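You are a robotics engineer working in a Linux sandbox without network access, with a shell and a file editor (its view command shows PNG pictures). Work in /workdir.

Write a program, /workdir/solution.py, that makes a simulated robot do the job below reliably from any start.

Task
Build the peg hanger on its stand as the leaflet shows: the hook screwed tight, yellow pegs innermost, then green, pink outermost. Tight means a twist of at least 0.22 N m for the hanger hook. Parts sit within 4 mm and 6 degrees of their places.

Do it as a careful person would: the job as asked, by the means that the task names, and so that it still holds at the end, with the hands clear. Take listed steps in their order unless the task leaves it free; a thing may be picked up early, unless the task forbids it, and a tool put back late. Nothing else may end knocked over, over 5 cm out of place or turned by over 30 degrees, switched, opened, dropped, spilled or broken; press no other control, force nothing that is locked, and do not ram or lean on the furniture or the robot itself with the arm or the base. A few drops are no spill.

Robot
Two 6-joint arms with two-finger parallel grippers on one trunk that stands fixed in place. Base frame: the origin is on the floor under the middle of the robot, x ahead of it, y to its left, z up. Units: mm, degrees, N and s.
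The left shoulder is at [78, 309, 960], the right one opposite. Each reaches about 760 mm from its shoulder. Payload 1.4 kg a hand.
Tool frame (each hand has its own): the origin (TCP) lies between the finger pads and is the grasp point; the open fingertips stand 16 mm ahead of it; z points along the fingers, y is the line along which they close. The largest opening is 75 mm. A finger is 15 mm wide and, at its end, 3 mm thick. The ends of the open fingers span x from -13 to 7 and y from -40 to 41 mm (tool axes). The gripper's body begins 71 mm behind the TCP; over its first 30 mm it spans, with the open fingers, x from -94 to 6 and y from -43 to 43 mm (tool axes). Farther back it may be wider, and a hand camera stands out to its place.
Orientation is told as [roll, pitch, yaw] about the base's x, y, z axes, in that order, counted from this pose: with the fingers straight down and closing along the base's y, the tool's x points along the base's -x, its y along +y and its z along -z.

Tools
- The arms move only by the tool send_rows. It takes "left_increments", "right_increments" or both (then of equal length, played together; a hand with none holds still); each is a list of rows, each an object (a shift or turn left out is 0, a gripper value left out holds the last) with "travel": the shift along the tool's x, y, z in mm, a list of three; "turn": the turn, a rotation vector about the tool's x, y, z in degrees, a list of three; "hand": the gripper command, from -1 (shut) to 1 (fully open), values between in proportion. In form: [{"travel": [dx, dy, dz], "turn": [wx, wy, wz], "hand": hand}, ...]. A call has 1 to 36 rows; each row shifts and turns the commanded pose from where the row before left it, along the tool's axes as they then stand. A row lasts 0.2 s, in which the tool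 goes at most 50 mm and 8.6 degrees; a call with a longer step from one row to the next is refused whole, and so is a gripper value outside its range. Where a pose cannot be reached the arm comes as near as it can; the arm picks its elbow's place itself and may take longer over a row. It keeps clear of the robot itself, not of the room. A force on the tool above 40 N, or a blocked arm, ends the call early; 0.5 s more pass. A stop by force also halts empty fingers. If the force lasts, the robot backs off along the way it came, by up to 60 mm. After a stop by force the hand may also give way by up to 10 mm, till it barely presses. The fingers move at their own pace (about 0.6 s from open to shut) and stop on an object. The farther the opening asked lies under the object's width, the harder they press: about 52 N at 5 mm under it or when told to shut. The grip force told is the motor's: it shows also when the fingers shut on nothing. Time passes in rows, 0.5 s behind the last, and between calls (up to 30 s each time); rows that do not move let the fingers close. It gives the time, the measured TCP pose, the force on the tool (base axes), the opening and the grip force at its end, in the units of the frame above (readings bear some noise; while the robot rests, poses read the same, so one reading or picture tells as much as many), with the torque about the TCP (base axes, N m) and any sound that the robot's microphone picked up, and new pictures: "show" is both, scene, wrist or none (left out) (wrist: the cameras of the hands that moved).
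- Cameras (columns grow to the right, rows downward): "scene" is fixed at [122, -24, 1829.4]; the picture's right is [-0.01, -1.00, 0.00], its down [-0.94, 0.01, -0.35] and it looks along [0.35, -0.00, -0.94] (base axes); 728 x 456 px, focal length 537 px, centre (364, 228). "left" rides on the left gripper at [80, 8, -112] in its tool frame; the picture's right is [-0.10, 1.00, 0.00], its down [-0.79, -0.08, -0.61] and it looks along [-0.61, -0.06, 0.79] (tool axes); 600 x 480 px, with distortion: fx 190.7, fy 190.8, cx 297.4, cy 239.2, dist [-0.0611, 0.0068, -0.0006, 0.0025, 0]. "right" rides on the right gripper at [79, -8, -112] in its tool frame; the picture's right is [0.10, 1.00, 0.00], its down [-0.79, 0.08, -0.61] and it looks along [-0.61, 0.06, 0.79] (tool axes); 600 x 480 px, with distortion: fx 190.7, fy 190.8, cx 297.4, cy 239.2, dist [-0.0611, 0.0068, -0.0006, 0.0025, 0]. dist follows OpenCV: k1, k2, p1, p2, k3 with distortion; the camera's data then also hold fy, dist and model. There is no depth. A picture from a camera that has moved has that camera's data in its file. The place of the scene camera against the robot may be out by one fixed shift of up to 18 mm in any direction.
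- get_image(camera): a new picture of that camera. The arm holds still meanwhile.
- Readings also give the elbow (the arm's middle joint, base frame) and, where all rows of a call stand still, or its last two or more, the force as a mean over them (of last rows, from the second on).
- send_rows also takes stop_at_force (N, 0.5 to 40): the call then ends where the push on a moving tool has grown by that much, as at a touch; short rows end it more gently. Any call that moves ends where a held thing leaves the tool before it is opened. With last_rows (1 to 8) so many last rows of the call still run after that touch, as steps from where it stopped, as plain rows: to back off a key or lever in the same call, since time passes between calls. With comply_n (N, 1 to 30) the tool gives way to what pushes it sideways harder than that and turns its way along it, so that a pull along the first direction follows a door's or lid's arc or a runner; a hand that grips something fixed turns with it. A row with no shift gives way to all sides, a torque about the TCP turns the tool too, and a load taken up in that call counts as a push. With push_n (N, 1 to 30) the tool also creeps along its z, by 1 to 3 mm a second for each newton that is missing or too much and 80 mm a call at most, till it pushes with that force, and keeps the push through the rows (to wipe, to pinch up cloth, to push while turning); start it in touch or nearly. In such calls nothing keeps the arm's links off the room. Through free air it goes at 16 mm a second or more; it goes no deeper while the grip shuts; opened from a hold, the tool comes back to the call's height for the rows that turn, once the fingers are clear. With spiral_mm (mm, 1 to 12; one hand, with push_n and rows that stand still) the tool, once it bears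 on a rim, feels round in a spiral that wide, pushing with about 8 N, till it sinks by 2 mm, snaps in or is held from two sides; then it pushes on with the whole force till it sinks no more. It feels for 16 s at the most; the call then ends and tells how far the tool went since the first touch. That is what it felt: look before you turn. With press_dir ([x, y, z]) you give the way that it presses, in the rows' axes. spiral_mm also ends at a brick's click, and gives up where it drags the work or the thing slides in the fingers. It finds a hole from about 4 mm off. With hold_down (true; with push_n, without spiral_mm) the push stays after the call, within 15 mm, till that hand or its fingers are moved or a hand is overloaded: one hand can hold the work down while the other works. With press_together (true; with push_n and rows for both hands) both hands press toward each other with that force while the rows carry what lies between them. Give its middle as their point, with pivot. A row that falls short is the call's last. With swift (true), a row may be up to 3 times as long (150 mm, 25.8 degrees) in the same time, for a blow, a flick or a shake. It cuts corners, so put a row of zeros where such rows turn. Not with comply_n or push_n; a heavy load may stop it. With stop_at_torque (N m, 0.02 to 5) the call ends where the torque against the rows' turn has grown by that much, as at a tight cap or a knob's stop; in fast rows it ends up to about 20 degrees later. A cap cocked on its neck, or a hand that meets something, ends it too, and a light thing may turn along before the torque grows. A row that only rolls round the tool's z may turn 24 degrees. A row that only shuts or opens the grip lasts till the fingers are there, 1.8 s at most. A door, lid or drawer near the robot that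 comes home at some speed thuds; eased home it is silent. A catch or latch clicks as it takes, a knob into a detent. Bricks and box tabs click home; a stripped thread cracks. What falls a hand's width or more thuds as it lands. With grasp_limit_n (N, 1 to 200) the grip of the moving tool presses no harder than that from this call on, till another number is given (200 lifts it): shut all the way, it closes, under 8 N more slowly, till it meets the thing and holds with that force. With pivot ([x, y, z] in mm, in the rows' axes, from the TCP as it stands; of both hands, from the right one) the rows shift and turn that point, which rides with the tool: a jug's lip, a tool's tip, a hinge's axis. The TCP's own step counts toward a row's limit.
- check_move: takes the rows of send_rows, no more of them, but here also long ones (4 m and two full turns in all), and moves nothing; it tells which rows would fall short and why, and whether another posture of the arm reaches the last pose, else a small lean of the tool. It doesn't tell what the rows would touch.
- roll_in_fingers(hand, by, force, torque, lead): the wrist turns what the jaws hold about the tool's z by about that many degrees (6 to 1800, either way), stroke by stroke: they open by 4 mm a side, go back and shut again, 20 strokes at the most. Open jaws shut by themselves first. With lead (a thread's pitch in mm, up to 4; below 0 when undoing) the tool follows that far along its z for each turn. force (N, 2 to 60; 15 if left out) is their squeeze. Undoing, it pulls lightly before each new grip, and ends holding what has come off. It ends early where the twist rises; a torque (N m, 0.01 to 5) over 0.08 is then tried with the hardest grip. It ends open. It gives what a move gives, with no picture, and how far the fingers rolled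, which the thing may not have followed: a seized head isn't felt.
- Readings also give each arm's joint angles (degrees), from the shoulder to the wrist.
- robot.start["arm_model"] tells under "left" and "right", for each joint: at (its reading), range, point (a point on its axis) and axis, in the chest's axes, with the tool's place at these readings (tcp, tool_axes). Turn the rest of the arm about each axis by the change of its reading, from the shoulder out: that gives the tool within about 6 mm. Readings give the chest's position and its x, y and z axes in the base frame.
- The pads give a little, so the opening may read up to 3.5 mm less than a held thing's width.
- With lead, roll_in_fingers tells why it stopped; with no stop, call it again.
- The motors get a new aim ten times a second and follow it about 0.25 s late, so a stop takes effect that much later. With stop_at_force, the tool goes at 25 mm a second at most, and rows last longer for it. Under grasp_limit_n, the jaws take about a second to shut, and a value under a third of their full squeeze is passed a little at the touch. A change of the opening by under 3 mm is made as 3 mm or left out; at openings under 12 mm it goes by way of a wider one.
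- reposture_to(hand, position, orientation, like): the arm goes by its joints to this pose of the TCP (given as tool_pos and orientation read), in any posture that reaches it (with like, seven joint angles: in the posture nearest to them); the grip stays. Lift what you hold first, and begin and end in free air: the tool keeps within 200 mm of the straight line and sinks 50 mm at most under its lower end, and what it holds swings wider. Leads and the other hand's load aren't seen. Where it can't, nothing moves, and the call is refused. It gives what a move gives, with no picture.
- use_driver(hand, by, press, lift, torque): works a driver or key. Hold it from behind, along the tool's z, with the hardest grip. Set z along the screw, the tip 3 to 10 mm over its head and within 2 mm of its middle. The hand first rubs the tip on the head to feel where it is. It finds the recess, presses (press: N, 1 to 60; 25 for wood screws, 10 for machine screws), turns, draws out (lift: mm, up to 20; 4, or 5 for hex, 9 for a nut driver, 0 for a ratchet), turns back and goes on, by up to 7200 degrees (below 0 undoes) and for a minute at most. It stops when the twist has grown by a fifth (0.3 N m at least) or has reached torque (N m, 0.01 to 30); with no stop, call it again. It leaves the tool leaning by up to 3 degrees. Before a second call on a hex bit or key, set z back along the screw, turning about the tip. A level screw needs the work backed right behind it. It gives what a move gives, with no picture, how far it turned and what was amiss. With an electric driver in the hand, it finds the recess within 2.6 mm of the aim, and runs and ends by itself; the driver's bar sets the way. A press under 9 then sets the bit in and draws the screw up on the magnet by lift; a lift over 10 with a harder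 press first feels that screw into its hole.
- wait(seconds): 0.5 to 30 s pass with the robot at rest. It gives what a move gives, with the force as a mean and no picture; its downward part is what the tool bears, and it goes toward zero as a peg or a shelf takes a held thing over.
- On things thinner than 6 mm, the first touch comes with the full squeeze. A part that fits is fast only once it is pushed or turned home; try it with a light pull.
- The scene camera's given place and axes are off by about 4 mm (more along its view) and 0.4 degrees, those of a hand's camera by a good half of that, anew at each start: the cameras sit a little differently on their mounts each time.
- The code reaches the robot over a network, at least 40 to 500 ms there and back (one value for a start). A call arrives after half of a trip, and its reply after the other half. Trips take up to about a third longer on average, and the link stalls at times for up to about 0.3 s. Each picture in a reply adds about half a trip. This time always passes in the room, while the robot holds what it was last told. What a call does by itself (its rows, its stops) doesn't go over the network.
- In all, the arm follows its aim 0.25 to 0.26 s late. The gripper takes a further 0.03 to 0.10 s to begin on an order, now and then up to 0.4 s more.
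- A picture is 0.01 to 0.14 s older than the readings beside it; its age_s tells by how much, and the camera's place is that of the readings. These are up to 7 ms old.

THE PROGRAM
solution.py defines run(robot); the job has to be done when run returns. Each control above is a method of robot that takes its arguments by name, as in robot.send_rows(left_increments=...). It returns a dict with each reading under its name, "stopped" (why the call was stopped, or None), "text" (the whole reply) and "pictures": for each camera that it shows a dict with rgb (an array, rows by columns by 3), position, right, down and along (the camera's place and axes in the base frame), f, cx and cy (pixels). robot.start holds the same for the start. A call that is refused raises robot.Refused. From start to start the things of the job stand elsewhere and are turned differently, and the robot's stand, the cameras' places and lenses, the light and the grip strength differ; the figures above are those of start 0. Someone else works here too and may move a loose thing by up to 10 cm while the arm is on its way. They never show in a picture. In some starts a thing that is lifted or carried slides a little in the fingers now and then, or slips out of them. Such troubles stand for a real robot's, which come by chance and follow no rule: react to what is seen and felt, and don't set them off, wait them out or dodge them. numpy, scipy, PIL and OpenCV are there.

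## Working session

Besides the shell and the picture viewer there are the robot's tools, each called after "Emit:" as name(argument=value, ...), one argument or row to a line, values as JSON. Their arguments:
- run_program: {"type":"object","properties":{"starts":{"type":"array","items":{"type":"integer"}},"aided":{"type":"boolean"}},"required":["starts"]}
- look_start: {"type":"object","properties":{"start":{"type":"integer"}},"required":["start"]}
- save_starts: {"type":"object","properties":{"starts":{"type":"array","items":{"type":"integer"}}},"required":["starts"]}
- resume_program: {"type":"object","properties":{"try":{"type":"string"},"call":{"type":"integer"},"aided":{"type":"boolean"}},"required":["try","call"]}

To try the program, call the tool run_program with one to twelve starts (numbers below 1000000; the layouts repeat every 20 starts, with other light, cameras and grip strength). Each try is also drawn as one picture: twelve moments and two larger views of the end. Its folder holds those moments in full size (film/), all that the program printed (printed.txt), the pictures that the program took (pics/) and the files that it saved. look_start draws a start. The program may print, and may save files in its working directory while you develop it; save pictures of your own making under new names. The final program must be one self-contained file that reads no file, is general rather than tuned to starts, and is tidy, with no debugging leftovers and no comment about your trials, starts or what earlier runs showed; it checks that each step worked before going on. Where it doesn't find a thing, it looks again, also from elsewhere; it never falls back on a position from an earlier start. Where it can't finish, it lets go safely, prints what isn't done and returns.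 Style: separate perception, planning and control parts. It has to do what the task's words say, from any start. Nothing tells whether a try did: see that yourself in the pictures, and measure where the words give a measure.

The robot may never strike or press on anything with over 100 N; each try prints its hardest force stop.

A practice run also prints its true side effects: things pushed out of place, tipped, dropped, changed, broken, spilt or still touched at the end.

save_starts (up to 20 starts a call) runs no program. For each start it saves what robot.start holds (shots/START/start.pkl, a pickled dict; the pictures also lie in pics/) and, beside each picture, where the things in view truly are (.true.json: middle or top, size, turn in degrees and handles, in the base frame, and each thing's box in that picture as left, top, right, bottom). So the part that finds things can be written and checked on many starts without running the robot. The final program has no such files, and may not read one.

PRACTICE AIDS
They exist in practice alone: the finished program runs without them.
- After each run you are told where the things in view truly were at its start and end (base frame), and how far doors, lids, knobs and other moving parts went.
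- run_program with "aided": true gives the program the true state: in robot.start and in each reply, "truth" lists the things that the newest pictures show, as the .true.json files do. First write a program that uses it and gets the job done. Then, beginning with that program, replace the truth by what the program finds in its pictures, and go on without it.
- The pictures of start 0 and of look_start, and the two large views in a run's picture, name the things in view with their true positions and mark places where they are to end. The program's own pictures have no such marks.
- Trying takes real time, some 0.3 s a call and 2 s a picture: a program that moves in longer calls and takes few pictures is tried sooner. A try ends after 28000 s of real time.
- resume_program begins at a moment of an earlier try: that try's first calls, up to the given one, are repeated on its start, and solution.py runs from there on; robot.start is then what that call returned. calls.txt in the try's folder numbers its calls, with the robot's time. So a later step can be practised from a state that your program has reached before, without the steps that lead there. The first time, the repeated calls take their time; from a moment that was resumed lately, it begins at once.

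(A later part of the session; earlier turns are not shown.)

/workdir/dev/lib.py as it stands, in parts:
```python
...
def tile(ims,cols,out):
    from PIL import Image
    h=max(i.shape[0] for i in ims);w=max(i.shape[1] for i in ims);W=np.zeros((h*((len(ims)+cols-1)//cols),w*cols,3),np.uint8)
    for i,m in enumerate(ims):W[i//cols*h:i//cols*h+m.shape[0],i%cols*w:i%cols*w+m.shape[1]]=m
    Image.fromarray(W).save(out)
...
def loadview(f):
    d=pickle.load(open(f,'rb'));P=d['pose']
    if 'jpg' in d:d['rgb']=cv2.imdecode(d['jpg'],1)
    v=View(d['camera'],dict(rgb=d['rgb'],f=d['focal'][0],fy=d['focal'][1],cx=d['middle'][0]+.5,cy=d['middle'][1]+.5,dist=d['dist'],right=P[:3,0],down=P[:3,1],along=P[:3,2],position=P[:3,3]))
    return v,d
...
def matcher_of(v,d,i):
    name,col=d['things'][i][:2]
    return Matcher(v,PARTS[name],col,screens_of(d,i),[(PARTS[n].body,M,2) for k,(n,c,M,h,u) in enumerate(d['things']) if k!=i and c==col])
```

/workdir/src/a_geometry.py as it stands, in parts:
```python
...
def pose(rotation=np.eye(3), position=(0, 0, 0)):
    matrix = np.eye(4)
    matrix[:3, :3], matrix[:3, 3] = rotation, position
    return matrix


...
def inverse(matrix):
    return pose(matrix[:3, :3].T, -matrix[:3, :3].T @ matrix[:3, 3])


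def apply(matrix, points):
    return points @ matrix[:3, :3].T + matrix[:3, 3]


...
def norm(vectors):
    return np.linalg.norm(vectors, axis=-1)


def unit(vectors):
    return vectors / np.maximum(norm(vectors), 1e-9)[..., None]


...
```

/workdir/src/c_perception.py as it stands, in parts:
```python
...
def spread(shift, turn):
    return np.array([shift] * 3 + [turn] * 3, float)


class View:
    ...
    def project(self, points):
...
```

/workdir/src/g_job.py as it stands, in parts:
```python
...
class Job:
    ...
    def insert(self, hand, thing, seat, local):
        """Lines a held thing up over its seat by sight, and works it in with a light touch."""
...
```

```bash
cd /workdir; head -c 29000 src/g_job.py
```

```text
# ======================================================================================
# The job
# ======================================================================================

PARKED = np.array([-55.0, 5, 95, 80, 90, 0])
QUARTERS, ALL_ROUND = range(0, 360, 90), range(0, 360, 15)
# Where a hand goes to look, told for the left one: x, y, z, heading and tilt.
FIRST_LOOKOUTS = ((370, 250, 960, 0, 35), (450, 330, 930, -50, 30), (400, 110, 910, -15, 40))
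MORE_LOOKOUTS = ((560, 300, 930, -10, 40), (520, 170, 1000, -20, 15), (430, 30, 1000, -45, 10), (430, 420, 930, 25, 30))
# The same, from the foot of the stand.
HANGER_LOOKOUTS = ((-110, 40, 200, -10, 35), (-10, 130, 200, -65, 35))
# The torque read includes the joints' friction, so the hook is pulled well past the 0.22 N m that make it tight.
SNUG, TIGHT, AMPLY_TIGHT = 0.2, 0.35, 0.48


def peg_seat(base, x, y, z):
    return Seat(base, [at(x, y, z + PEG_HEAD, yaw) for yaw in ALL_ROUND], PEG_LENGTH - PEG_HEAD, -PEG_LENGTH * Z)


@dataclass
class Step:
    """One step of the job: how to tell that it is done, how to work on it, and how many goes it may take."""
    name: str
    done: callable
    work: callable
    goes: int


class Job:
    def __init__(self, robot):
        self.robot, self.world = robot, World(robot.start)
        self.planner = Planner(self.world)
        self.hands = {side: Hand(robot, self.world, side) for side in self.world.limbs}
        new = self.world.new
        self.leaflet, self.rack, self.stand = new(LEAFLET, "white"), new(RACK, "wood"), new(STAND, "wood", loose=False)
        self.hub, self.hook, self.rails = new(HUB, "white"), new(HOOK, "white"), new(RAILS, "wood")
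        self.arms = [new(ARM, "blue") for _ in range(4)]
        self.pegs = [new(PEG, colour) for colour in PEG_COLOURS for _ in range(4)]
        self.holes = [peg_seat(self.rack, x, y, RACK_TOP) for x, y in RACK_HOLES]
        self.tenon = Seat(self.stand, [at(z=POST_TOP, yaw=yaw) for yaw in QUARTERS], TENON_TOP - POST_TOP, np.zeros(3))
        self.sockets = [Seat(self.hub, [at(yaw=yaw) @ at(SOCKET - TONGUE, 0, HUB_TOP + ARM_THICK)],
                             -TONGUE_END - ARM_THICK, np.array([TONGUE, 0, TONGUE_END])) for yaw in QUARTERS]
        self.stud = Seat(self.hub, [at(z=STUD_TOP - 1.5, yaw=yaw) for yaw in ALL_ROUND], 1.5, np.zeros(3), screw=70)
        self.rings = {colour: [peg_seat(arm, x, 0, 0) for arm in self.arms] for colour, x in zip(PEG_COLOURS, RINGS)}
        self.surveyed = self.inspected = self.tight = False
        self.screwed, self.latest = 0.0, None

    # ---- The leaflet's steps

    def steps(self):
        def mounting(name, things, seats, spare=()):
            locked = not spare and self.screwed > 150
            return Step(name, lambda: locked or all(map(self.world.filled, seats)), lambda: self.mount(things, seats, spare),
                        10 + 5 * len(seats))

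        yield Step("find the parts", lambda: self.surveyed, self.survey, 4)
        yield mounting("put the hub on the stand", [self.hub], [self.tenon])
        yield mounting("put the arms into the hub", self.arms, self.sockets)
        yield Step("check the arms", lambda: self.inspected or self.hook.holder or self.screwed, self.inspect, 8)
        yield mounting("put the hook on the hub", [self.hook], [self.stud])
        yield Step("screw the hook tight", lambda: self.tight, self.tighten, 10)
        for colour in PEG_COLOURS:
            pegs = [peg for peg in self.pegs if peg.colour == colour]
            yield mounting(f"hang the {colour} pegs", pegs, self.rings[colour], self.holes)
        yield Step("check the hanger", lambda: self.inspected, self.inspect, 8)

    def open_steps(self):
        return [step for step in self.steps() if not step.done()]

    def build(self):
        """Works on the first open step, and after a setback gets clear and goes on, until all is done or one will not go."""
        goes = collections.Counter()
        for step in iter(lambda: next(iter(self.open_steps()), None), None):
            goes[step.name] += 1
            if goes[step.name] > step.goes:
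                break
            DUMP(f"{step.name.replace(' ', '_')}_{goes[step.name]}")
            self.attempt(step.work)
        for _ in range(4):
            if self.attempt(self.finish):
                break
        for step in self.open_steps():
            print("Not done:", step.name)

    def attempt(self, work):
        try:
            self.recover()
            work()
            return True
        except (Setback, self.robot.Refused) as setback:
            print("Setback:", setback)
            LOG("SETBACK", setback)
            return False

    def finish(self):
        for hand in self.hands.values():
            self.park(hand)

    def next_seat(self, seats, things):
        """The seat to fill next: opposite a filled one, to keep the hanger level, or else the farthest."""
        world = self.world
        supply = np.mean([world.pose(thing)[:3, 3] for thing in things if thing.place is not None], axis=0)

        def urgency(seat):
            spot = apply(world.pose(seat.base), seat.poses[0][:3, 3])
            opposite = seats[(seats.index(seat) + 2) % len(seats)]
            return world.occupant(seat) is not None, world.filled(opposite), spot[0] + 0.3 * norm(spot - supply)

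        return max((seat for seat in seats if not world.filled(seat)), key=urgency)

    def mount(self, things, seats, spare):
        """Carries one of the things to the next seat or, where no single grasp will do, a stage nearer to it."""
        world = self.world
        carry, held = None, next((thing for thing in self.things_held()), None)
        if not held:
            self.find(things)
            if all(map(world.filled, seats)):
                return
        seat = self.next_seat(seats, things)
        if not held:
            free = [world.occupant(seat)] if world.occupant(seat) else [thing for thing in things if thing.seat not in seats]
            carry = self.plan(free, seat, spare)
            self.pick(carry)
            held = carry.thing
        if not carry or not self.still_possible(carry):
            carry = self.plan([held], seat, spare, Grasp(inverse(world.grip(held)), held.holder.opening + 1, 1.3))
        self.place(carry)

    def things_held(self):
        return [thing for thing in self.world.things if thing.holder]

    def plan(self, things, seat, stopovers, grip=None):
        carry = self.planner.plan(things, seat, [other for other in stopovers if not self.world.occupant(other)], grip)
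        if carry is None:
            raise Setback(f"no way to bring the {things[0]} to its place")
        LOG("PLAN", carry.thing, carry.limb.side, carry.score, carry.grasp.width, self.world.pose(carry.thing)[:3, 3], carry.goal.pose[:3, 3], carry.goal.seat is seat, (carry.goal.pose @ carry.grasp.tool)[:3, 2])
        return carry

    def still_possible(self, carry):
        """Whether the thing sits in the fingers about as planned."""
        grip = self.world.grip(carry.thing)
        slip = between(carry.grasp.tool, inverse(grip))
        LOG("grip", slip)
        return norm(slip[:3]) < 4 and norm(slip[3:]) < 5 and np.isfinite(
            ease(carry.limb, (carry.goal.pose @ inverse(grip))[None], carry.goal.depth)[0])

    def recover(self):
        """Lets go of nothing that is held, but gets both hands into free air."""
        for hand in self.hands.values():
            held = self.world.held_by(hand.limb)
            if held and hand.limb.opening < 3:
                held.place = held.holder = held = None
            if hand.refuge is not None:
                if not held:
                    hand.fingers(min(FULL_OPENING, max(hand.limb.opening + 10, 30)))
                hand.withdraw()

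    # ---- The hook

    def tighten(self):
        """Screws the hook down by quarter turns, with a new grip for each."""
        world, hand = self.world, self.hands["left"]
        for stroke in range(32):
            hook = world.pose(self.hook)
            upright = at(*hook[:3, 3], yaw_of(hook))
            grasp = max((grasp for grasp in GRASPS[HOOK] if grasp.plain),
                        key=lambda grasp: free_turn(hand.limb, upright @ grasp.tool, hook[:3, 3]))
            tool = upright @ grasp.tool
            refuge = shifted(tool, 1.4 * way_in(tool))
            if not stroke:
                self.go(hand, refuge, FULL_OPENING)
                self.look_at_hanger(hand, self.hook)
            hand.refuge = hand.limb.joints_for(refuge)
            hand.glide(tool, 12 if stroke else 8, calming=7)
            hand.correct()
            for attempt in range(3):
                self.look_at_hanger(hand, self.hook)
                tool = pose(upright[:3, :3], world.pose(self.hook)[:3, 3]) @ grasp.tool
                LOG("hook", self.screwed, (inverse(world.pose(self.hub)) @ world.pose(self.hook))[:3, 3], between(hand.tool(), tool), yaw_of(world.pose(self.hub)))
                if norm(between(hand.tool(), tool)[:3]) < 2.2 + 0.5 * attempt:
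                    break
                hand.settle(tool, 1.5, 2, tries=2)
            self.shut(hand, self.hook, grasp)
            self.stroke(hand, grasp)
            hand.relax()
            hand.fingers(FULL_OPENING)
            if self.tight:
                return self.retire(hand, self.hook)
        raise Setback("the hook does not come tight")

    def stroke(self, hand, grasp):
        """Turns the hook as far as the arm can swing, or until it is tight."""
        world, before = self.world, hand.tool()
        centre = world.pose(self.hook)[:3, 3]
        height = apply(inverse(world.pose(self.hub)), centre)[2]
        try:
            hand.turn(centre, -np.clip(free_turn(hand.limb, before, centre) - 12, 2, 95), 2.5, SNUG)
        except Resistance:
            self.tight = self.pull_tight(hand, centre)
        finally:
            angle = -between(before, hand.tool())[5]
            self.screwed += angle
            hub = world.locate(self.hub)
            local = at(z=max(HOOK_HOME, height - THREAD_PITCH * angle / 360),
                       yaw=yaw_of(inverse(hub[0]) @ hand.tool() @ inverse(grasp.tool)))
            world.put(self.hook, hub[0] @ local, (0.5, 0.5, 0.7, 0.7, 0.7, 3), hub)
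            self.hook.seat = self.stud
            LOG("stroke", angle, hand.reply[hand.side + "_torque"], hand.reply[hand.side + "_ft_force"])

    def pull_tight(self, hand, centre):
        """Turns on by small steps while the torque rises; False if it does not, or the arm can go no farther."""
        torques = []
        while len(torques) < 14 and free_turn(hand.limb, hand.tool(), centre) > 3:
            hand.turn(centre, -2, 0)
            torques.append(hand.reply[hand.side + "_torque"][2])
            LOG("pull", torques[-1], hand.limb.opening)
            if min(torques[-2:]) > TIGHT and (torques[-1] > AMPLY_TIGHT or sum(np.greater(torques, TIGHT)) > 4):
                return True
        return False

    # ---- Looking

    def search(self, view, fallen=False):
        """Hunts a picture for all things whose place is unknown."""
        world = self.world
        for thing in (self.leaflet, self.rack, self.stand):
            world.discover(view, [thing], thing.part.rests)
        for things, rest in (([self.hub], at()), ([self.hook], at()), (self.arms, ON_RAILS)):
            world.discover(view, things, [rest])
            if fallen:
                world.discover(view, things, things[0].part.rests)
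        if self.rack.place is not None:
            world.read_holes(view, self.holes, self.pegs)
        for colour in PEG_COLOURS if fallen else ():
            world.discover(view, [peg for peg in self.pegs if peg.colour == colour], PEG.rests)

    def overview(self):
        for hand in self.hands.values():
            self.park(hand)
        return self.world.view("scene", self.robot.get_image(camera="scene")["pictures"]["scene"])

    def visits(self, lookouts, origin=(0, 0, 0)):
        """Brings each hand in turn to each of these places."""
        for side, sign in (("right", -1), ("left", 1)):
            hand = self.hands[side]
            for x, y, z, heading, tilt in lookouts:
                self.go(hand, lookout(hand.limb, np.add(origin, (x, sign * y, z)), sign * heading, tilt), FULL_OPENING)
                yield hand

    def tour(self, lookouts):
        """Hand pictures from these places, in which all that is known is measured."""
        world = self.world
        for hand in self.visits(lookouts):
            view = hand.view()
            for thing in sorted(world.known(), key=lambda thing: (thing is not self.stand, thing.part is PEG)):
                if norm(world.pose(thing)[:3, 3] - view.told[:3, 3]) < 480 or thing is self.stand:
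                    world.measure(view, thing)
            yield view
            SHOW(view, world.known())

    def survey(self):
        world = self.world
        for hand in self.hands.values():
            hand.anchor()
            hand.sweep([PARKED])
        self.search(self.overview())
        for view in self.tour(FIRST_LOOKOUTS):
            self.search(view)
        self.find([self.stand, self.rack, self.hub, self.hook, *self.arms, *self.pegs])
        self.study_stand(self.hands["left"])
        middle = np.mean([world.pose(arm)[:3, 3] for arm in self.arms], axis=0)
        world.put(self.rails, at(*middle[:2], TABLE, yaw_of(world.pose(self.arms[0]))), RESTING, world.locate(self.arms[0]))
        self.surveyed = True

    def study_stand(self, hand):
        for index, heading in enumerate((-20, -55)):
            self.go(hand, lookout(hand.limb, self.world.pose(self.stand)[:3, 3] + (TENON_TOP + 35) * Z, heading, 35), FULL_OPENING)
            view = hand.view()
            if not self.world.measure(view, self.stand):
                raise Setback("the stand is not where it seemed")
            if not index:
                self.world.square_up(view, self.stand)
            SHOW(view, [self.stand])
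            LOG("STAND", self.world.pose(self.stand)[:3, 3], yaw_of(self.world.pose(self.stand)))

    def inspect(self):
        """Looks at the hanger from all sides; a part that no picture shows in its place counts as lost."""
        parts = self.hanger()
        looks = [self.look_at_hanger(hand, *parts) for hand in self.visits(HANGER_LOOKOUTS, self.world.pose(self.stand)[:3, 3])]
        for part in parts:
            verdicts = [seen[part] for seen in looks]
            LOG("INSPECT", part, verdicts, self.world.misfit(part, part.seat)[0], lean(inverse(self.world.pose(part.seat.base)) @ self.world.pose(part)))
            if False in verdicts and True not in verdicts and (part.part is PEG or not self.screwed):
                self.lose(part, "is no longer in its place")
        self.inspected = True

    def find(self, things):
        """Looks for those things whose place is unknown, from above and then with each hand."""
        if all(thing.place is not None for thing in things):
            return
        LOG("FIND", [str(thing) for thing in things if thing.place is None])
        for view in itertools.chain([self.overview()], self.tour(MORE_LOOKOUTS), self.tour(FIRST_LOOKOUTS)):
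            self.search(view, fallen=True)
            SHOW(view, self.world.known())
            if all(thing.place is not None for thing in things):
                return
        raise Setback(f"the {next(thing for thing in things if thing.place is None)} is nowhere to be seen")

    def look(self, hand, *things):
        """Takes a hand's picture and measures the stand, these things and the held one."""
        self.latest, held = hand.view(), self.world.held_by(hand.limb)
        things = dict.fromkeys(thing for thing in (self.stand, *things, held) if thing and thing.place is not None)
        seen = {thing: self.world.measure(self.latest, thing) for thing in things}
        SHOW(self.latest, things)
        return seen

    def look_at_hanger(self, hand, *things):
        """The same for the hanger, which sits loosely on the stand and may have rocked."""
        frame = [thing for thing in self.hanger() if thing.part in (HUB, ARM)]
        if frame:
            self.world.jostle(self.hanger(), (0.1, 0.1, 0.1, 0.7, 0.7, 1))
        return self.look(hand, *sorted(frame, key=lambda thing: thing is self.hub), *things)

    def look_at_seat(self, hand, seat, *things):
        if seat is None or seat in self.holes:
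            return self.look(hand, seat and seat.base, *things)
        return self.look_at_hanger(hand, *things)

    def lose(self, thing, why):
        """Forgets where a thing was, hunts the latest picture for it, and breaks off the step."""
        thing.place = thing.seat = thing.holder = None
        self.search(self.latest)
        raise Setback(f"the {thing} {why}")

    def nearby(self, thing, count=2):
        place = self.world.pose(thing)[:3, 3]
        others = [other for other in self.world.known(thing, self.leaflet, self.rails) if not other.holder]
        return sorted(others, key=lambda other: norm(self.world.pose(other)[:3, 3] - place))[:count]

    def hanger(self):
        """The parts that are on the stand, the hub first."""
        return [thing for thing in (self.hub, *self.arms, self.hook, *self.pegs) if thing.seat and thing.seat not in self.holes]

    # ---- Moving

    def go(self, hand, tool, opening=None):
        for other in self.hands.values():
            if other is not hand:
                self.park(other)
        self.travel(hand, hand.limb.joints_for(tool), opening)

    def travel(self, hand, joints, opening=None):
        waypoints = self.planner.route(hand.limb, joints, opening)
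        if waypoints is None:
            raise Setback("no clear way")
        hand.sweep(waypoints, opening)

    def park(self, hand):
        if np.abs(hand.target - PARKED).max() > 3:
            self.travel(hand, PARKED)

    @staticmethod
    def standoff(tool, thing):
        """Where an empty hand waits before it takes the thing at this pose, and after it lets go."""
        return shifted(tool, way_in(tool) * (1 if thing.part in (PEG, ARM) else 1.4))

    def retire(self, hand, thing):
        hand.refuge = hand.limb.joints_for(self.standoff(hand.tool(), thing))
        hand.withdraw()

    def shut(self, hand, thing, grasp):
        hand.fingers(0)
        LOG("shut", hand.limb.opening, grasp.width)
        if not -4 < hand.limb.opening - grasp.width < 2.5:
            raise Setback(f"the fingers missed the {thing}")

    def pick(self, carry):
        world, hand, thing, grasp = self.world, self.hands[carry.limb.side], carry.thing, carry.grasp
        planned, seat = world.pose(thing) @ grasp.tool, thing.seat
        away = way_out(seat.depth if seat else 0, planned)
        self.go(hand, self.standoff(planned, thing), grasp.opening)
        hand.refuge = hand.target
        for attempt in range(4):
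            seen = self.look_at_seat(hand, seat, *self.nearby(thing), thing)[thing]
            if not seen and not attempt:
                self.lose(thing, "is not where it was")
            goal = world.pose(thing) @ grasp.tool
            moved, miss = between(planned, goal), between(hand.tool(), goal)
            LOG("pick", miss, moved)
            if seen is False or norm(moved[:3]) > 8 or norm(moved[3:]) > 8:
                raise Setback(f"the {thing} has moved")
            if norm(miss[:2]) < 1.8 + 0.3 * attempt and abs(miss[2]) < 1.3 + 0.3 * attempt:
                break
            hand.settle(goal, 1.8, 1.5)
        self.shut(hand, thing, grasp)
        place, jacobian = world.locate(thing)
        tool = hand.tool()
        centred = shifted(place, tool[:3, 1] * (tool[:3, 1] @ (tool[:3, 3] - (place @ grasp.tool)[:3, 3])))
        world.put(thing, centred, spread(1.2, 2), (place, jacobian), hand.limb)
        hand.refuge = hand.limb.joints_for(shifted(tool, place[:3, 3] - centred[:3, 3] + away))
        if seat and thing.part is PEG:
            self.draw(hand, thing, place)
        hand.withdraw()
        self.check_grip(hand, thing)

    def draw(self, hand, peg, home):
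        """Eases a peg's handles up into its hole; off the middle, they catch under the rim."""
        def lacking(rise):
            return apply(home, (rise - PEG_HANDLES) * Z) - apply(self.world.pose(peg), -PEG_HANDLES * Z)

        for attempt in range(6):
            hand.glide(shifted(hand.tool(), lacking(12)), 3, calming=4)
            LOG("draw", attempt, lacking(12))
            hand.glide(shifted(hand.tool(), lacking(28)), 0.7, calming=3, wobble=1.2 + 0.6 * attempt)
            LOG("draw", attempt, lacking(28), hand.reply[hand.side + "_ft_force"])
            if lacking(23)[2] < 0:
                return
        raise Setback(f"the {peg} does not come out")

    def check_grip(self, hand, thing, seat=None):
        seen = self.look_at_seat(hand, seat)[thing]
        if hand.limb.opening < 3 or seen is False:
            raise Setback(f"the {thing} is not in the fingers as it should be")

    def place(self, carry):
        world, hand, thing, seat = self.world, self.hands[carry.limb.side], carry.thing, carry.goal.seat
        if seat:
            local = min(seat.poses, key=lambda local: norm(between(world.pose(seat.base) @ local, carry.goal.pose)))
            self.insert(hand, thing, seat, local)
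        else:
            self.set_down(hand, thing, carry.goal.pose)
        place, jacobian = world.locate(thing)
        world.put(thing, place, spread(1.2, 2), (place, jacobian))
        thing.seat, self.inspected = seat, False
        if seat is self.stud:
            self.screwed = 0.0
            self.stroke(hand, carry.grasp)
        hand.relax()
        hand.fingers(carry.grasp.opening)
        if thing in self.hanger():
            world.jostle(self.hanger(), (0.3, 0.3, 0.2, 1.5, 1.5, 1))
        self.retire(hand, thing)
        if self.look_at_seat(hand, seat, thing)[thing] is False:
            self.lose(thing, "did not stay where it was put")
        LOG("PLACED", thing, between(carry.goal.pose, world.pose(thing)), seat and world.misfit(thing, seat)[0], seat and lean(inverse(world.pose(seat.base)) @ world.pose(thing)), seat and world.filled(seat))
        if seat and world.filled(seat):
            world.bind(thing)

    def set_down(self, hand, thing, goal):
        tool = goal @ inverse(self.world.grip(thing))
        self.go(hand, shifted(tool, 0.7 * way_out(0, tool)))
        hand.refuge = hand.target
        self.check_grip(hand, thing)
        hand.glide(shifted(goal, -2 * Z) @ inverse(self.world.grip(thing)), 4, 1)

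    def insert(self, hand, thing, seat, local):
        """Lines a held thing up over its seat by sight, and works it in with a light touch."""
        world = self.world

        def lined_up(rise, aside=np.zeros(3), yaw=0):
            return world.pose(seat.base) @ pose(position=rise * Z + aside) @ local @ shifted(at(yaw=yaw), seat.tip) @ at(*-seat.tip)

        def tool_for(*offset):
            return lined_up(*offset) @ inverse(world.grip(thing))

        def tip_miss():
            return apply(inverse(lined_up(0)) @ world.pose(thing), seat.tip) - seat.tip

        def hover(slack):
            for attempt in range(4):
                hand.settle(tool_for(seat.depth + 8), slack, 3.5, apply(lined_up(seat.depth + 8), seat.tip), 2)
                self.check_grip(hand, thing, seat)
                LOG("hover", tip_miss(), between(lined_up(0), world.pose(thing))[3:])
                if norm(tip_miss()[:2]) < slack + 0.3 * attempt:
                    return

        def sink(rise, stride, patience):
            """Goes down until the tip is no higher than this; where it is held up, tries a little aside."""
            for stall in range(patience):
                aside, yaw = next(probes) if stall or rise else (np.zeros(3), 0)
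                before = np.inf
                while tip_miss()[2] < before - 2:
                    before = tip_miss()[2]
                    hand.glide(tool_for(max(rise, before - stride), aside, yaw), stride / 6, 1 + stall / 2, 5)
                    self.look_at_seat(hand, seat)
                    LOG("sink", stall, tip_miss(), between(lined_up(0), world.pose(thing))[3:])
                    if tip_miss()[2] < rise + 2.5:
                        return True
            return False

        probes = ((rot(137 * n * Z) @ X * 0.6 * np.sqrt(n), (0, 0, 2, -2)[n % 4] * (1 + n // 4)) for n in itertools.count())
        self.go(hand, tool_for(seat.depth + 18))
        hand.refuge = hand.target
        self.check_grip(hand, thing, seat)
        for _ in range(5):
            hover({PEG: 2.5, HOOK: 1}.get(thing.part, 1.5))
            if sink(max(seat.depth - 6, 0), 16, 2):
                probes = ((rot(137 * n * Z) @ X * 0.6 * np.sqrt(n), 0) for n in itertools.count())
                if sink(0, 14 + seat.depth / 5, 6):
                    return
                break
        raise Setback(f"the {thing} does not go in")


def run(robot):
    Job(robot).build()


def SHOW(*arguments):
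    pass


def DUMP(*arguments):
    pass
```

```bash
cd /workdir; tail -c +29001 src/g_job.py; cat dev/hooks.py dev/ed.py dev/lib.py; cat solution.py
```

```text
"""development logging"""
import lib,time,pickle,traceback
from lib import *
T0=time.time();F=open('log.txt','w');J=None;N=[0];buf=[];CALLS=[0,0.]
def log(*a):
    if buf:print('   see',' | '.join(buf),file=F);buf.clear()
    if a:print(f'[{CALLS[1]:.0f}]',*[f'{x:.2f}' if isinstance(x,(float,np.floating)) else x for x in a],file=F,flush=True)
def trace(view,thing,fit,place,expected):
    if fit:d=between(place,fit.pose);s=d+fit.pull;buf.append(f'{thing.part.name} {fit.quality:.2f}/{fit.seen:.1f} {norm(d[:3]):.1f} X{s@np.linalg.solve(expected+fit.covariance,s):.0f}')
    else:buf.append(thing.part.name+' -')
def show(view,things):
    W=J.world;N[0]+=1;buf.insert(0,f'#{N[0]}');log()
    things=[t for t in things if t.place is not None];view.pose=W.camera(view)[0]
    pickle.dump(dict(camera=view.camera,jpg=cv2.imencode('.png',view.image.astype(np.uint8))[1],pose=view.pose,told=view.told,focal=view.focal,middle=view.middle,dist=view.distortion,things=[(t.part.name,t.colour,W.pose(t),bool(t.holder),t in things) for t in W.known()],tools={k:(l.tool()[0],l.opening) for k,l in W.limbs.items()}),open(f'v{N[0]:03d}.pkl','wb'))
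KNOWN=("time","left_","right_","chest","left joints allow","right joints allow")
def note(hand,reply):
    CALLS[1]=reply['time']
    extra=[l for l in reply['text'].splitlines() if not l.startswith(KNOWN)]
    if extra and not all(l.startswith(('Done','Moved','done')) for l in extra):
        if extra!=note.last:log('TEXT',hand.side,extra)
        note.last=extra
note.last=None
def seats():return [J.tenon,J.stud]+J.holes+J.sockets+sum(J.rings.values(),[])
def dump(name):
    W=J.world;S=seats();name=f'd{J.robot.calls:04d}_{name}'
    pickle.dump(dict(flags={k:getattr(J,k) for k in('surveyed','inspected','tight','screwed')},mean=W.belief.mean,cov=W.belief.covariance,things=[(t.place,t.holder and t.holder.side,t.seat and S.index(t.seat)) for t in W.things],hands={k:(h.aim,h.target,h.misses,h.limb.joints,h.limb.opening,h.refuge) for k,h in J.hands.items()}),open(name+'.pkl','wb'));log('DUMP',name,'call',J.robot.calls,'real',round(time.time()-T0),'cpu',round(time.process_time()))
lib.LOG=log;lib.TRACE=trace;lib.SHOW=show;lib.NOTE=note;lib.DUMP=dump
class Counted:
    def __init__(s,robot,start):s.robot,s.start,s.calls,s.Refused=robot,start,0,robot.Refused
    def __getattr__(s,k):
        s.calls+=1;return getattr(s.robot,k)
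def job(robot):
    global J
    pickle.dump(dict(robot.start),open('start.pkl','wb'))
    J=Job(Counted(robot,robot.start));return J
def restore(robot,path,start):
    global J
    J=Job(Counted(robot,pickle.load(open(start,'rb'))));W=J.world;d=pickle.load(open(path,'rb'));S=seats()
    W.belief.mean,W.belief.covariance=d['mean'],d['cov']
    for t,(p,h,s) in zip(W.things,d['things']):t.place,t.holder,t.seat=p,h and W.limbs[h],None if s is None else S[s]
    J.__dict__.update(d.get('flags',{}))
    for k,h in J.hands.items():h.aim,h.target,h.misses,h.limb.joints,h.limb.opening,h.refuge=d['hands'][k];h.reply=robot.start
    return J
def sub(f,a,b):
    f='/workdir/src/'+[x for x in __import__('os').listdir('/workdir/src') if x.startswith(f)][0]
    s=open(f).read();assert s.count(a)==1,(f,a,s.count(a));open(f,'w').write(s.replace(a,b))
def between_(f,a,b,new):
    f='/workdir/src/'+[x for x in __import__('os').listdir('/workdir/src') if x.startswith(f)][0]
    s=open(f).read();assert s.count(a)==1,(f,a,s.count(a));i=s.index(a);j=s.index(b,i+1) if b else len(s);open(f,'w').write(s[:i]+new+s[j:])
"""loads the source pieces into one namespace"""
import glob,sys,pickle,time
for _f in sorted(glob.glob('/workdir/src/[a-z]_*.py')):
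    exec(compile(open(_f).read(),_f,'exec'),globals())
np.set_printoptions(suppress=True,linewidth=200,precision=2)
def overlay(view,items,sc=2,crop=None,screens=()):
    im=cv2.resize(view.image.astype(np.uint8),None,fx=sc,fy=sc,interpolation=cv2.INTER_CUBIC)
    for it in items:
        part,M=it[:2];col=it[2] if len(it)>2 else (255,0,0)
        pts=Matcher(view,part,'blue',[s for s in screens if not(s[0] is part.body and np.allclose(s[1],M,atol=12))]).features(M).points
        for p in view.project(apply(M,pts)):cv2.circle(im,tuple(np.round(((p+.5)*sc-.5)*16).astype(int)),11,col,-1,cv2.LINE_AA,4)
    if view.camera!='scene':im=im[::-1,::-1]
    if crop:im=im[crop[1]*sc:crop[3]*sc,crop[0]*sc:crop[2]*sc]
    return np.ascontiguousarray(im)
def tile(ims,cols,out):
    from PIL import Image
    h=max(i.shape[0] for i in ims);w=max(i.shape[1] for i in ims);W=np.zeros((h*((len(ims)+cols-1)//cols),w*cols,3),np.uint8)
    for i,m in enumerate(ims):W[i//cols*h:i//cols*h+m.shape[0],i%cols*w:i%cols*w+m.shape[1]]=m
    Image.fromarray(W).save(out)
def yawof(M):return np.degrees(np.arctan2(M[1,0],M[0,0]))
PARTS={p.name:p for p in(STAND,HUB,ARM,HOOK,PEG,RACK,RAILS,LEAFLET)}
def loadview(f):
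    d=pickle.load(open(f,'rb'));P=d['pose']
    if 'jpg' in d:d['rgb']=cv2.imdecode(d['jpg'],1)
    v=View(d['camera'],dict(rgb=d['rgb'],f=d['focal'][0],fy=d['focal'][1],cx=d['middle'][0]+.5,cy=d['middle'][1]+.5,dist=d['dist'],right=P[:3,0],down=P[:3,1],along=P[:3,2],position=P[:3,3]))
    return v,d
def screens_of(d,skip):
    s=[(PARTS[n].body,M,-.15) for i,(n,c,M,h,u) in enumerate(d['things']) if i!=skip]
    for k,(t,o) in d['tools'].items():s+=[(b,m,1.5 if k==d['camera'] else 6) for b,m in hand_at(t,o)[:3 if k==d['camera'] else 4]]
    return s
def matcher_of(v,d,i):
    name,col=d['things'][i][:2]
    return Matcher(v,PARTS[name],col,screens_of(d,i),[(PARTS[n].body,M,2) for k,(n,c,M,h,u) in enumerate(d['things']) if k!=i and c==col])
import sys;sys.path.insert(0,'/workdir/dev')
import hooks
from hooks import *
def run(robot):
    J=restore(robot,'/workdir/dev/s20_tight.pkl','/workdir/dev/s20_start.pkl')
    try:
        steps=J.steps;J.steps=lambda:[Step(s.name,s.done,s.work,7) for s in steps() if 'green' not in s.name and 'pink' not in s.name]
        J.build()
    except Exception:log(traceback.format_exc())
```

```bash
cd /workdir; cat dev/fq.py dev/vw.py; ls runs | tail -8; ls runs/023_start20 | head -80; grep -v -e '   see' -e miss runs/023_start20/log.txt | cut -c1-200 | head -120
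```

```text
"""usage: fq.py scale crop run:n[:index]...  shows which edge points agree (green) after a wide fit"""
import sys;sys.path.insert(0,'/workdir/dev')
from lib import *
sc=float(sys.argv[1]);c=[int(x) for x in sys.argv[2].split(',')];ims=[]
for a in sys.argv[3:]:
    D,n,*k=a.split(':');v,d=loadview(f'runs/{D}/v{int(n):03d}.pkl')
    idx=[i for i,t in enumerate(d['things']) if (t[3] if not k else t[4] and t[0]==k[0])]
    i=min(idx,key=lambda i:norm(d['things'][i][2][:3,3]-d['tools'][d['camera']][0][:3,3]));name,col,M,h,u=d['things'][i]
    m=matcher_of(v,d,i)
    f=max([m.fit(M,np.diag(s**2)) for s in (spread(.7,.7),spread(2,4),spread(3.5,8))],key=lambda f:f.quality if f else 0);P=f.pose
    F=m.features(P);pts,nor,w,core=F.points,F.normals,F.weights,F.core;px=v.project(apply(P,pts));off,found=v.seek_edges(px,nor,1.5)
    direction = np.round(np.arctan2(nor[:, 1], nor[:, 0]) * 8 / np.pi).astype(int) % 8
    on=v.edge_distance[(direction,*v.cells(apply(P,pts)))]<1.5
    im=cv2.resize(np.clip(255*(d['rgb']/255)**.7,0,255).astype(np.uint8),None,fx=sc,fy=sc,interpolation=cv2.INTER_CUBIC)
    for p,o,fo,of,ww in zip(px,on,found,off,w):
        cv2.circle(im,tuple(np.round(((p+.5)*sc-.5)*16).astype(int)),int(10+20*ww),(0,255,0) if o and fo and abs(of)<.9 else (255,255,0) if fo and abs(of)<.9 else (255,0,0),-1,cv2.LINE_AA,4)
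    print(a,round(f.quality,2),'mask',m.mask[v.cells(apply(P,core))].mean().round(2),between(M,P))
    ims.append(np.ascontiguousarray(im[::-1,::-1][int(c[1]*sc):int(c[3]*sc),int(c[0]*sc):int(c[2]*sc)]))
tile(ims,len(ims) if len(ims)<5 else (len(ims)+1)//2,'v/a.png')
"""usage: vw.py cols scale crop dir n n n...  (n: overlay, nr: raw), crop in 1x upright pixels"""
import sys;sys.path.insert(0,'/workdir/dev')
from lib import *
cols,sc=int(sys.argv[1]),float(sys.argv[2]);c=[int(x) for x in sys.argv[3].split(',')];ims=[];D=sys.argv[4]
for n in sys.argv[5:]:
    if '.' in n:im=cv2.imread(f'{D}/{n}')[...,::-1];im=cv2.resize(im,None,fx=sc,fy=sc,interpolation=cv2.INTER_CUBIC)
    else:
        v,d=loadview(f"{D}/v{int(n.rstrip('r')):03d}.pkl");im=cv2.resize(d['rgb'],None,fx=sc,fy=sc,interpolation=cv2.INTER_CUBIC)
        for i,(name,col,M,h,u) in enumerate(d['things']):
            if u and n[-1]!='r':
                for p in v.project(apply(M,Matcher(v,PARTS[name],col,screens_of(d,i)).features(M).points)):cv2.circle(im,tuple(np.round(((p+.5)*sc-.5)*16).astype(int)),10,(255,0,0),-1,cv2.LINE_AA,4)
        if v.camera!='scene':im=im[::-1,::-1]
    im=np.ascontiguousarray(im[int(c[1]*sc):int(c[3]*sc),int(c[0]*sc):int(c[2]*sc)]);cv2.putText(im,n,(3,14),0,.5,(255,0,0),1);ims.append(im)
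tile(ims,cols,'/workdir/v/a.png')
018_start20
018_start23
018_start26
019_start20
020_start20
021_start20
022_start20
023_start20
calls.txt
d0000_hang_the_yellow_pegs_1.pkl
d0003_hang_the_yellow_pegs_2.pkl
d0020_hang_the_yellow_pegs_3.pkl
d0027_hang_the_yellow_pegs_4.pkl
d0044_hang_the_yellow_pegs_5.pkl
d0058_hang_the_yellow_pegs_6.pkl
d0087_hang_the_yellow_pegs_7.pkl
film
film.png
log.txt
pics
printed.txt
solution.py
v001.pkl
v002.pkl
v003.pkl
v004.pkl
v005.pkl
v006.pkl
v007.pkl
v008.pkl
v009.pkl
v010.pkl
v011.pkl
v012.pkl
v013.pkl
v014.pkl
v015.pkl
v016.pkl
v017.pkl
v018.pkl
v019.pkl
v020.pkl
v021.pkl
v022.pkl
v023.pkl
v024.pkl
v025.pkl
v026.pkl
v027.pkl
v028.pkl
v029.pkl
v030.pkl
v031.pkl
v032.pkl
v033.pkl
v034.pkl
v035.pkl
v036.pkl
v037.pkl
v038.pkl
v039.pkl
v040.pkl
v041.pkl
v042.pkl
v043.pkl
v044.pkl
v045.pkl
[0] DUMP d0000_hang_the_yellow_pegs_1 call 0 real 2 cpu 1
[0] PLAN yellow peg left -5.09 22.20 [ 456.71 -230.89  843.08] [585.5   46.   874.51] True [ 0.37 -0.79 -0.49]
[1136] pick [ 19.69 -11.22 -30.31  -0.77  -0.42   0.05] [ 0.06  0.15  0.08 -0.29 -0.01 -0.33]
[1139] TEXT left ['stops so far: 1, the hardest at 40 N', 'stopped in row 7 (left hand): the force on the tool passed its limit at 40 N (the readings are from after the stop); the commanded pose is no
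[1139] SETBACK stopped in row 7 (left hand): the force on the tool passed its limit at 40 N (the readings are from after the stop); the commanded pose is now the measured one
[1139] DUMP d0003_hang_the_yellow_pegs_2 call 3 real 11 cpu 5
[1140] TEXT left ['stops so far: 1, the hardest at 40 N']
[1143] PLAN yellow peg left -5.06 22.20 [ 456.73 -230.8   843.19] [585.39  45.99 874.47] True [ 0.37 -0.79 -0.49]
[1149] pick [ 16.32 -11.47 -28.91  -0.63  -0.59  -0.3 ] [-0.04 -0.05  0.05  0.05 -0.1  -0.54]
[1157] pick [-1.54 -0.58  0.58  0.06 -0.02 -0.52] [ 0.04 -0.08  0.11  0.09 -0.07 -0.87]
[1159] shut 22.50 22.20
[1162] draw 0 [ 0.67 -1.03  6.2 ]
[1168] draw 0 [ 0.67 -1.39  1.9 ] [0.4, 1.0, -1.2]
[1172] grip [ 0.66 -0.65 -0.41 -0.41  0.41  0.22]
[1187] SETBACK the yellow peg is not in the fingers as it should be
[1187] DUMP d0020_hang_the_yellow_pegs_3 call 20 real 42 cpu 11
[1189] PLAN yellow peg left -4.16 23.50 [589.88  50.01 969.83] [578.7   50.66 875.93] True [ 0.48 -0.72 -0.5 ]
[1196] hover [-2.44  1.34 84.01] [ 0.37  0.79 -0.05]
[1200] SETBACK the yellow peg is not in the fingers as it should be
[1200] DUMP d0027_hang_the_yellow_pegs_4 call 27 real 52 cpu 12
[1202] PLAN yellow peg left -4.15 23.50 [579.48  50.56 971.57] [578.56  50.02 875.96] True [ 0.48 -0.73 -0.5 ]
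[1208] hover [-2.05  0.55 85.85] [ 0.45  0.67 -0.12]
[1212] sink 0 [ 4.36 -5.44 69.99] [-3.89 -1.63 -2.41]
[1216] sink 0 [-4.31  1.17 39.12] [ 5.82  3.7  -3.58]
[1220] sink 0 [0.3  0.21 9.6 ] [ 1.16  1.17 -1.88]
[1224] sink 0 [ 3.77 -0.55  0.88] [ 0.82  1.73 -5.02]
[1231] PLACED yellow peg [-2.54  1.16 -0.13  0.19  0.43  6.82] [ 2.32 -1.66 -0.23] 0.20 True
[1231] DUMP d0044_hang_the_yellow_pegs_5 call 44 real 81 cpu 16
[1231] PLAN yellow peg right -2.49 22.20 [ 455.2  -370.11  843.31] [485.4  -51.63 876.77] True [ 0.44 -0.   -0.9 ]
[1246] pick [  6.86  -1.3  -45.79  -0.31  -0.47   0.07] [-0.37  0.18 -0.02 -0.08 -0.13  0.11]
[1256] pick [ 0.5  -1.92 -0.29 -0.29 -0.39  0.75] [-0.58  0.05  0.01 -0.13 -0.03  1.14]
[1258] shut 22.40 22.20
[1261] draw 0 [ 2.84 -1.43  2.22]
[1267] draw 0 [ 9.34 -1.91  9.55] [0.2, -0.5, -4.5]
[1270] draw 1 [ 2.68 -1.56 -1.26]
[1276] draw 1 [ 1.48 -1.37  0.45] [-3.1, 0.9, -1.0]
[1280] SETBACK the yellow peg is not in the fingers as it should be
[1280] DUMP d0058_hang_the_yellow_pegs_6 call 58 real 105 cpu 18
[1280] PLAN yellow peg right -2.40 23.40 [ 452.26 -368.7   938.22] [485.13 -51.7  876.77] True [ 0.42  0.1  -0.9 ]
[1293] hover [-1.51  1.77 92.7 ] [-0.38  0.53  0.02]
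[1297] sink 0 [-5.08 -0.08 79.29] [-0.44  1.1   0.14]
[1300] sink 0 [-5.67 -0.35 76.09] [-0.58  1.01  0.29]
[1303] sink 0 [-4.52 -0.75 75.32] [-0.57  1.11  1.98]
[1306] sink 1 [-6.26 -1.06 75.11] [-0.57  1.32  0.46]
[1310] sink 0 [-3.84 -0.97 49.63] [-0.36  0.55  1.  ]
[1314] sink 0 [-2.55 -0.02 24.21] [-0.1   0.47  1.  ]
[1317] sink 0 [ 4.21 -0.07  7.58] [ 0.82 -4.26  1.98]
[1320] sink 0 [-1.31  0.4   4.4 ] [ 0.29  0.39 -1.09]
[1323] sink 0 [-1.06 -0.4   4.32] [ 0.15 -0.19  0.51]
[1326] sink 1 [-1.54 -0.03  1.93] [0.2  0.22 0.95]
[1333] PLACED yellow peg [-6.66  4.98  0.78  0.71  0.78 -4.4 ] [-1.47 -0.38  1.3 ] 0.74 True
[1333] DUMP d0087_hang_the_yellow_pegs_7 call 87 real 152 cpu 23
[1333] PLAN yellow peg right -2.91 22.20 [ 504.44 -370.54  843.12] [577.33 -53.26 876.02] True [ 0.57  0.3  -0.77]
[1339] pick [ 12.19  -1.77 -36.49  -0.41  -0.49  -0.09] [-0.3   0.13  0.05 -0.14 -0.03  0.24]
[1344] pick [-1.86 -0.28 -0.89 -0.27 -0.03 -0.2 ] [-0.36  0.2   0.04 -0.13 -0.02  0.26]
[1346] shut 22.50 22.20
[1349] draw 0 [ 1.83 -0.98  3.9 ]
[1355] draw 0 [ 2.06 -0.95  2.1 ] [-0.8, -0.6, -1.3]
[1358] grip [ 0.19  0.07  1.24 -0.29  1.01  4.63]
[1371] hover [ 1.73  0.39 92.55] [-0.04  0.42  0.65]
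[1375] sink 0 [-6.69  1.36 76.83] [-0.63  1.47 -0.04]
[1378] sink 0 [-6.63  1.   73.06] [-0.72  1.25 -0.04]
[1382] sink 0 [-5.06  0.51 45.08] [-0.35  1.3   0.36]
[1386] sink 0 [-3.21 -0.05 17.69] [-0.35  0.53  1.09]
[1390] sink 0 [-0.27  0.79  5.35] [0.2  0.05 0.53]
[1392] sink 0 [-0.11  1.11  3.8 ] [0.24 0.19 0.56]
[1396] sink 1 [-0.55  1.11  0.88] [0.09 0.53 0.51]
[1403] PLACED yellow peg [-2.7  -1.07 -0.29 -1.1  -0.16 -1.63] [ 0.21  0.8  -0.16] 0.62 True
```

```bash
cd /workdir; python dev/vw.py 4 5 250,180,350,370 runs/023_start20 4r 6r 19r 35r
```

```text
(no output)
```

View /workdir/v/a.png

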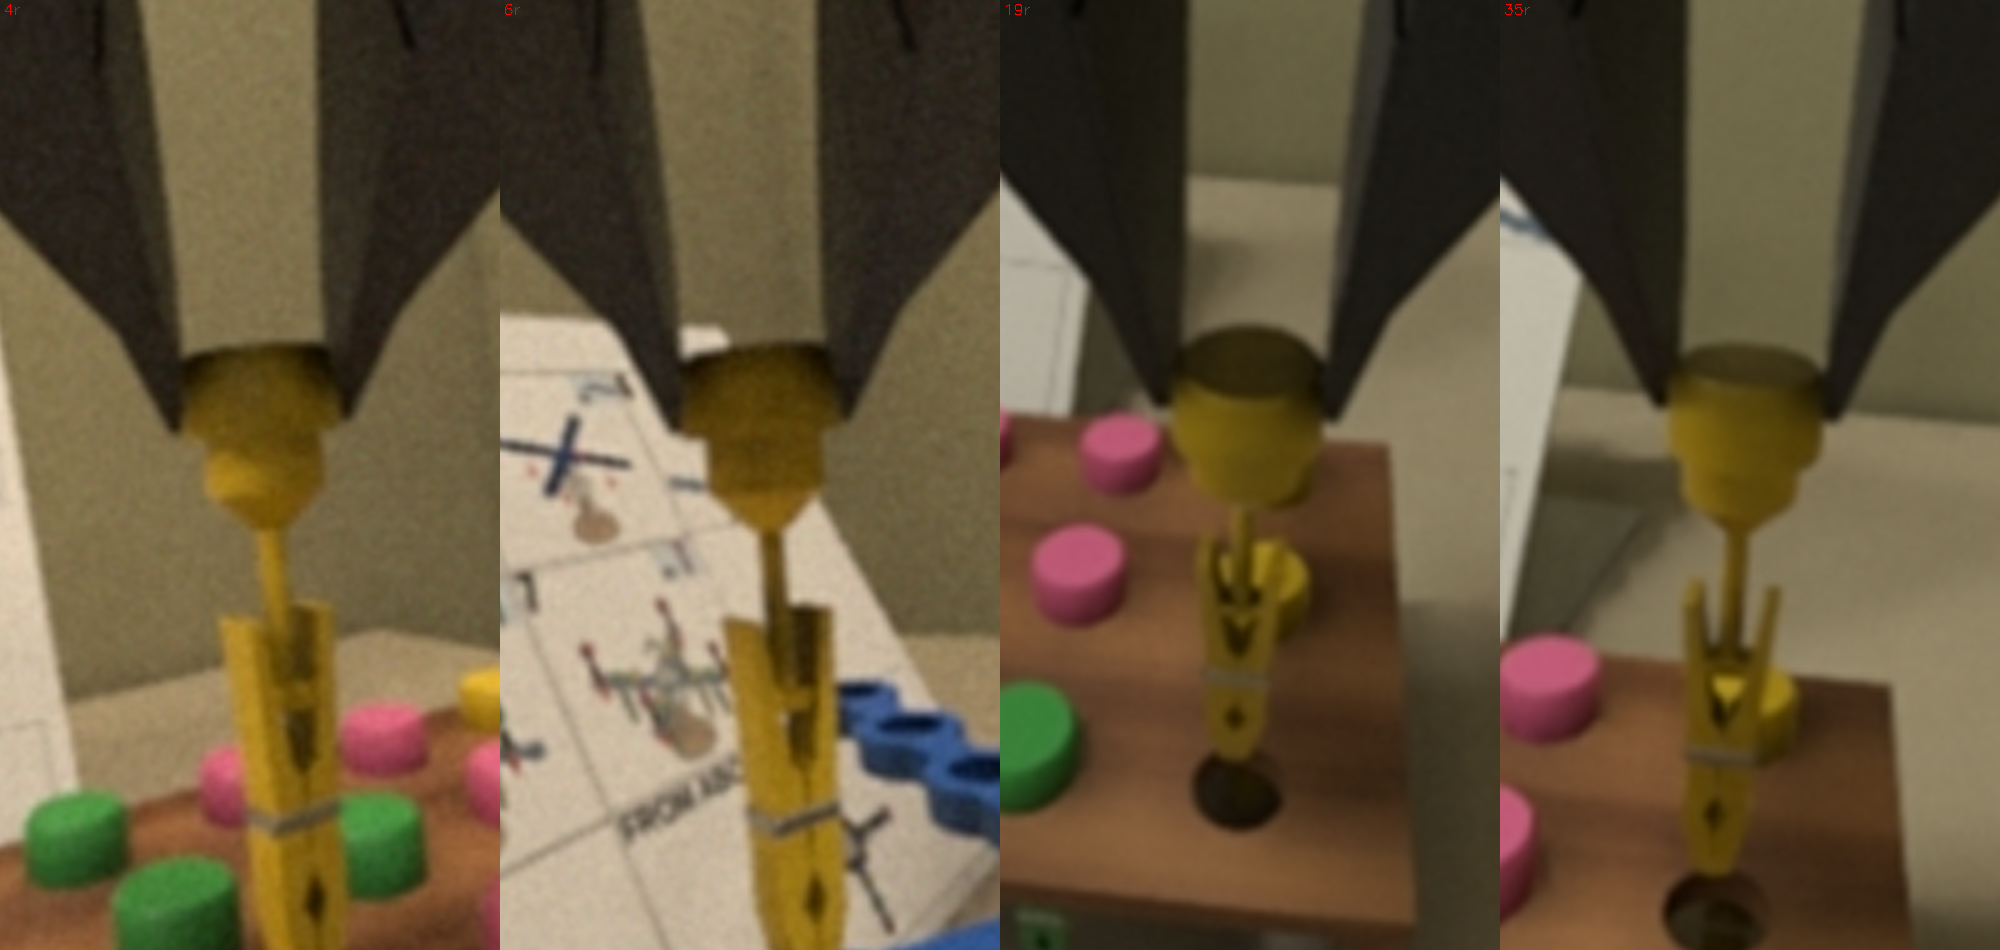

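```bash
cd /workdir; cat > dev/p1.py <<'E'
import sys;sys.path.insert(0,'/workdir/dev')
from lib import *
ims=[]
for n in (4,6,14,19,21,35,37):
    v,d=loadview(f'runs/023_start20/v{n:03d}.pkl')
    i=[i for i,t in enumerate(d['things']) if t[3]]
    if not i:continue
    i=i[0];M=d['things'][i][2];m=matcher_of(v,d,i)
    f=max([m.fit(M,np.diag(s**2)) for s in (spread(.7,.7),spread(2,4))],key=lambda f:f.quality if f else 0);P=f.pose
    eye=apply(inverse(P),v.pose[:3,3]);az=np.degrees(np.arctan2(eye[1],eye[0]));print(n,f.quality,eye,az)
    u=unit(np.cross(Z,eye));s=9
    a,z=np.meshgrid(np.arange(-15,15,1/s),np.arange(4,-98,-1/s))
    px=v.project(apply(P,a[...,None]*u+z[...,None]*Z)).astype(np.float32)
    im=cv2.remap(np.clip(255*(d['rgb']/255)**.7,0,255).astype(np.uint8),px,None,cv2.INTER_CUBIC)
    for k in range(0,100,10):
        y=int((4+k)*s);im[y,::4]=(255,0,0);cv2.putText(im,str(k),(0,y),0,.4,(255,0,0))
    for k in (-10,-5,0,5,10):im[::4,int((15+k)*s)]=(0,0,255)
    cv2.putText(im,f'{n} az{az:.0f} el{np.degrees(np.arctan2(eye[2]+50,norm(eye[:2]))):.0f}',(60,14),0,.5,(255,255,255))
    ims.append(im)
tile(ims,len(ims),'v/a.png')
E
python dev/p1.py
```

```text
4 0.6378204617970995 [-123.83   79.24  -13.38] 147.38439982918322
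6 0.5396708821626888 [-124.44   77.15  -13.07] 148.20356200329869
14 0.6317994109199776 [-131.7    70.62  -17.71] 151.7997776292976
19 0.5908545343332956 [-125.71  -12.05   78.18] -174.52393355305958
21 0.7234754260516448 [-125.83  -12.45   77.22] -174.351043324419
35 0.7144628741338479 [-138.68   -9.55   43.07] -176.061422250198
37 0.7163353428227446 [-138.94  -11.52   40.59] -175.25970886137804
```

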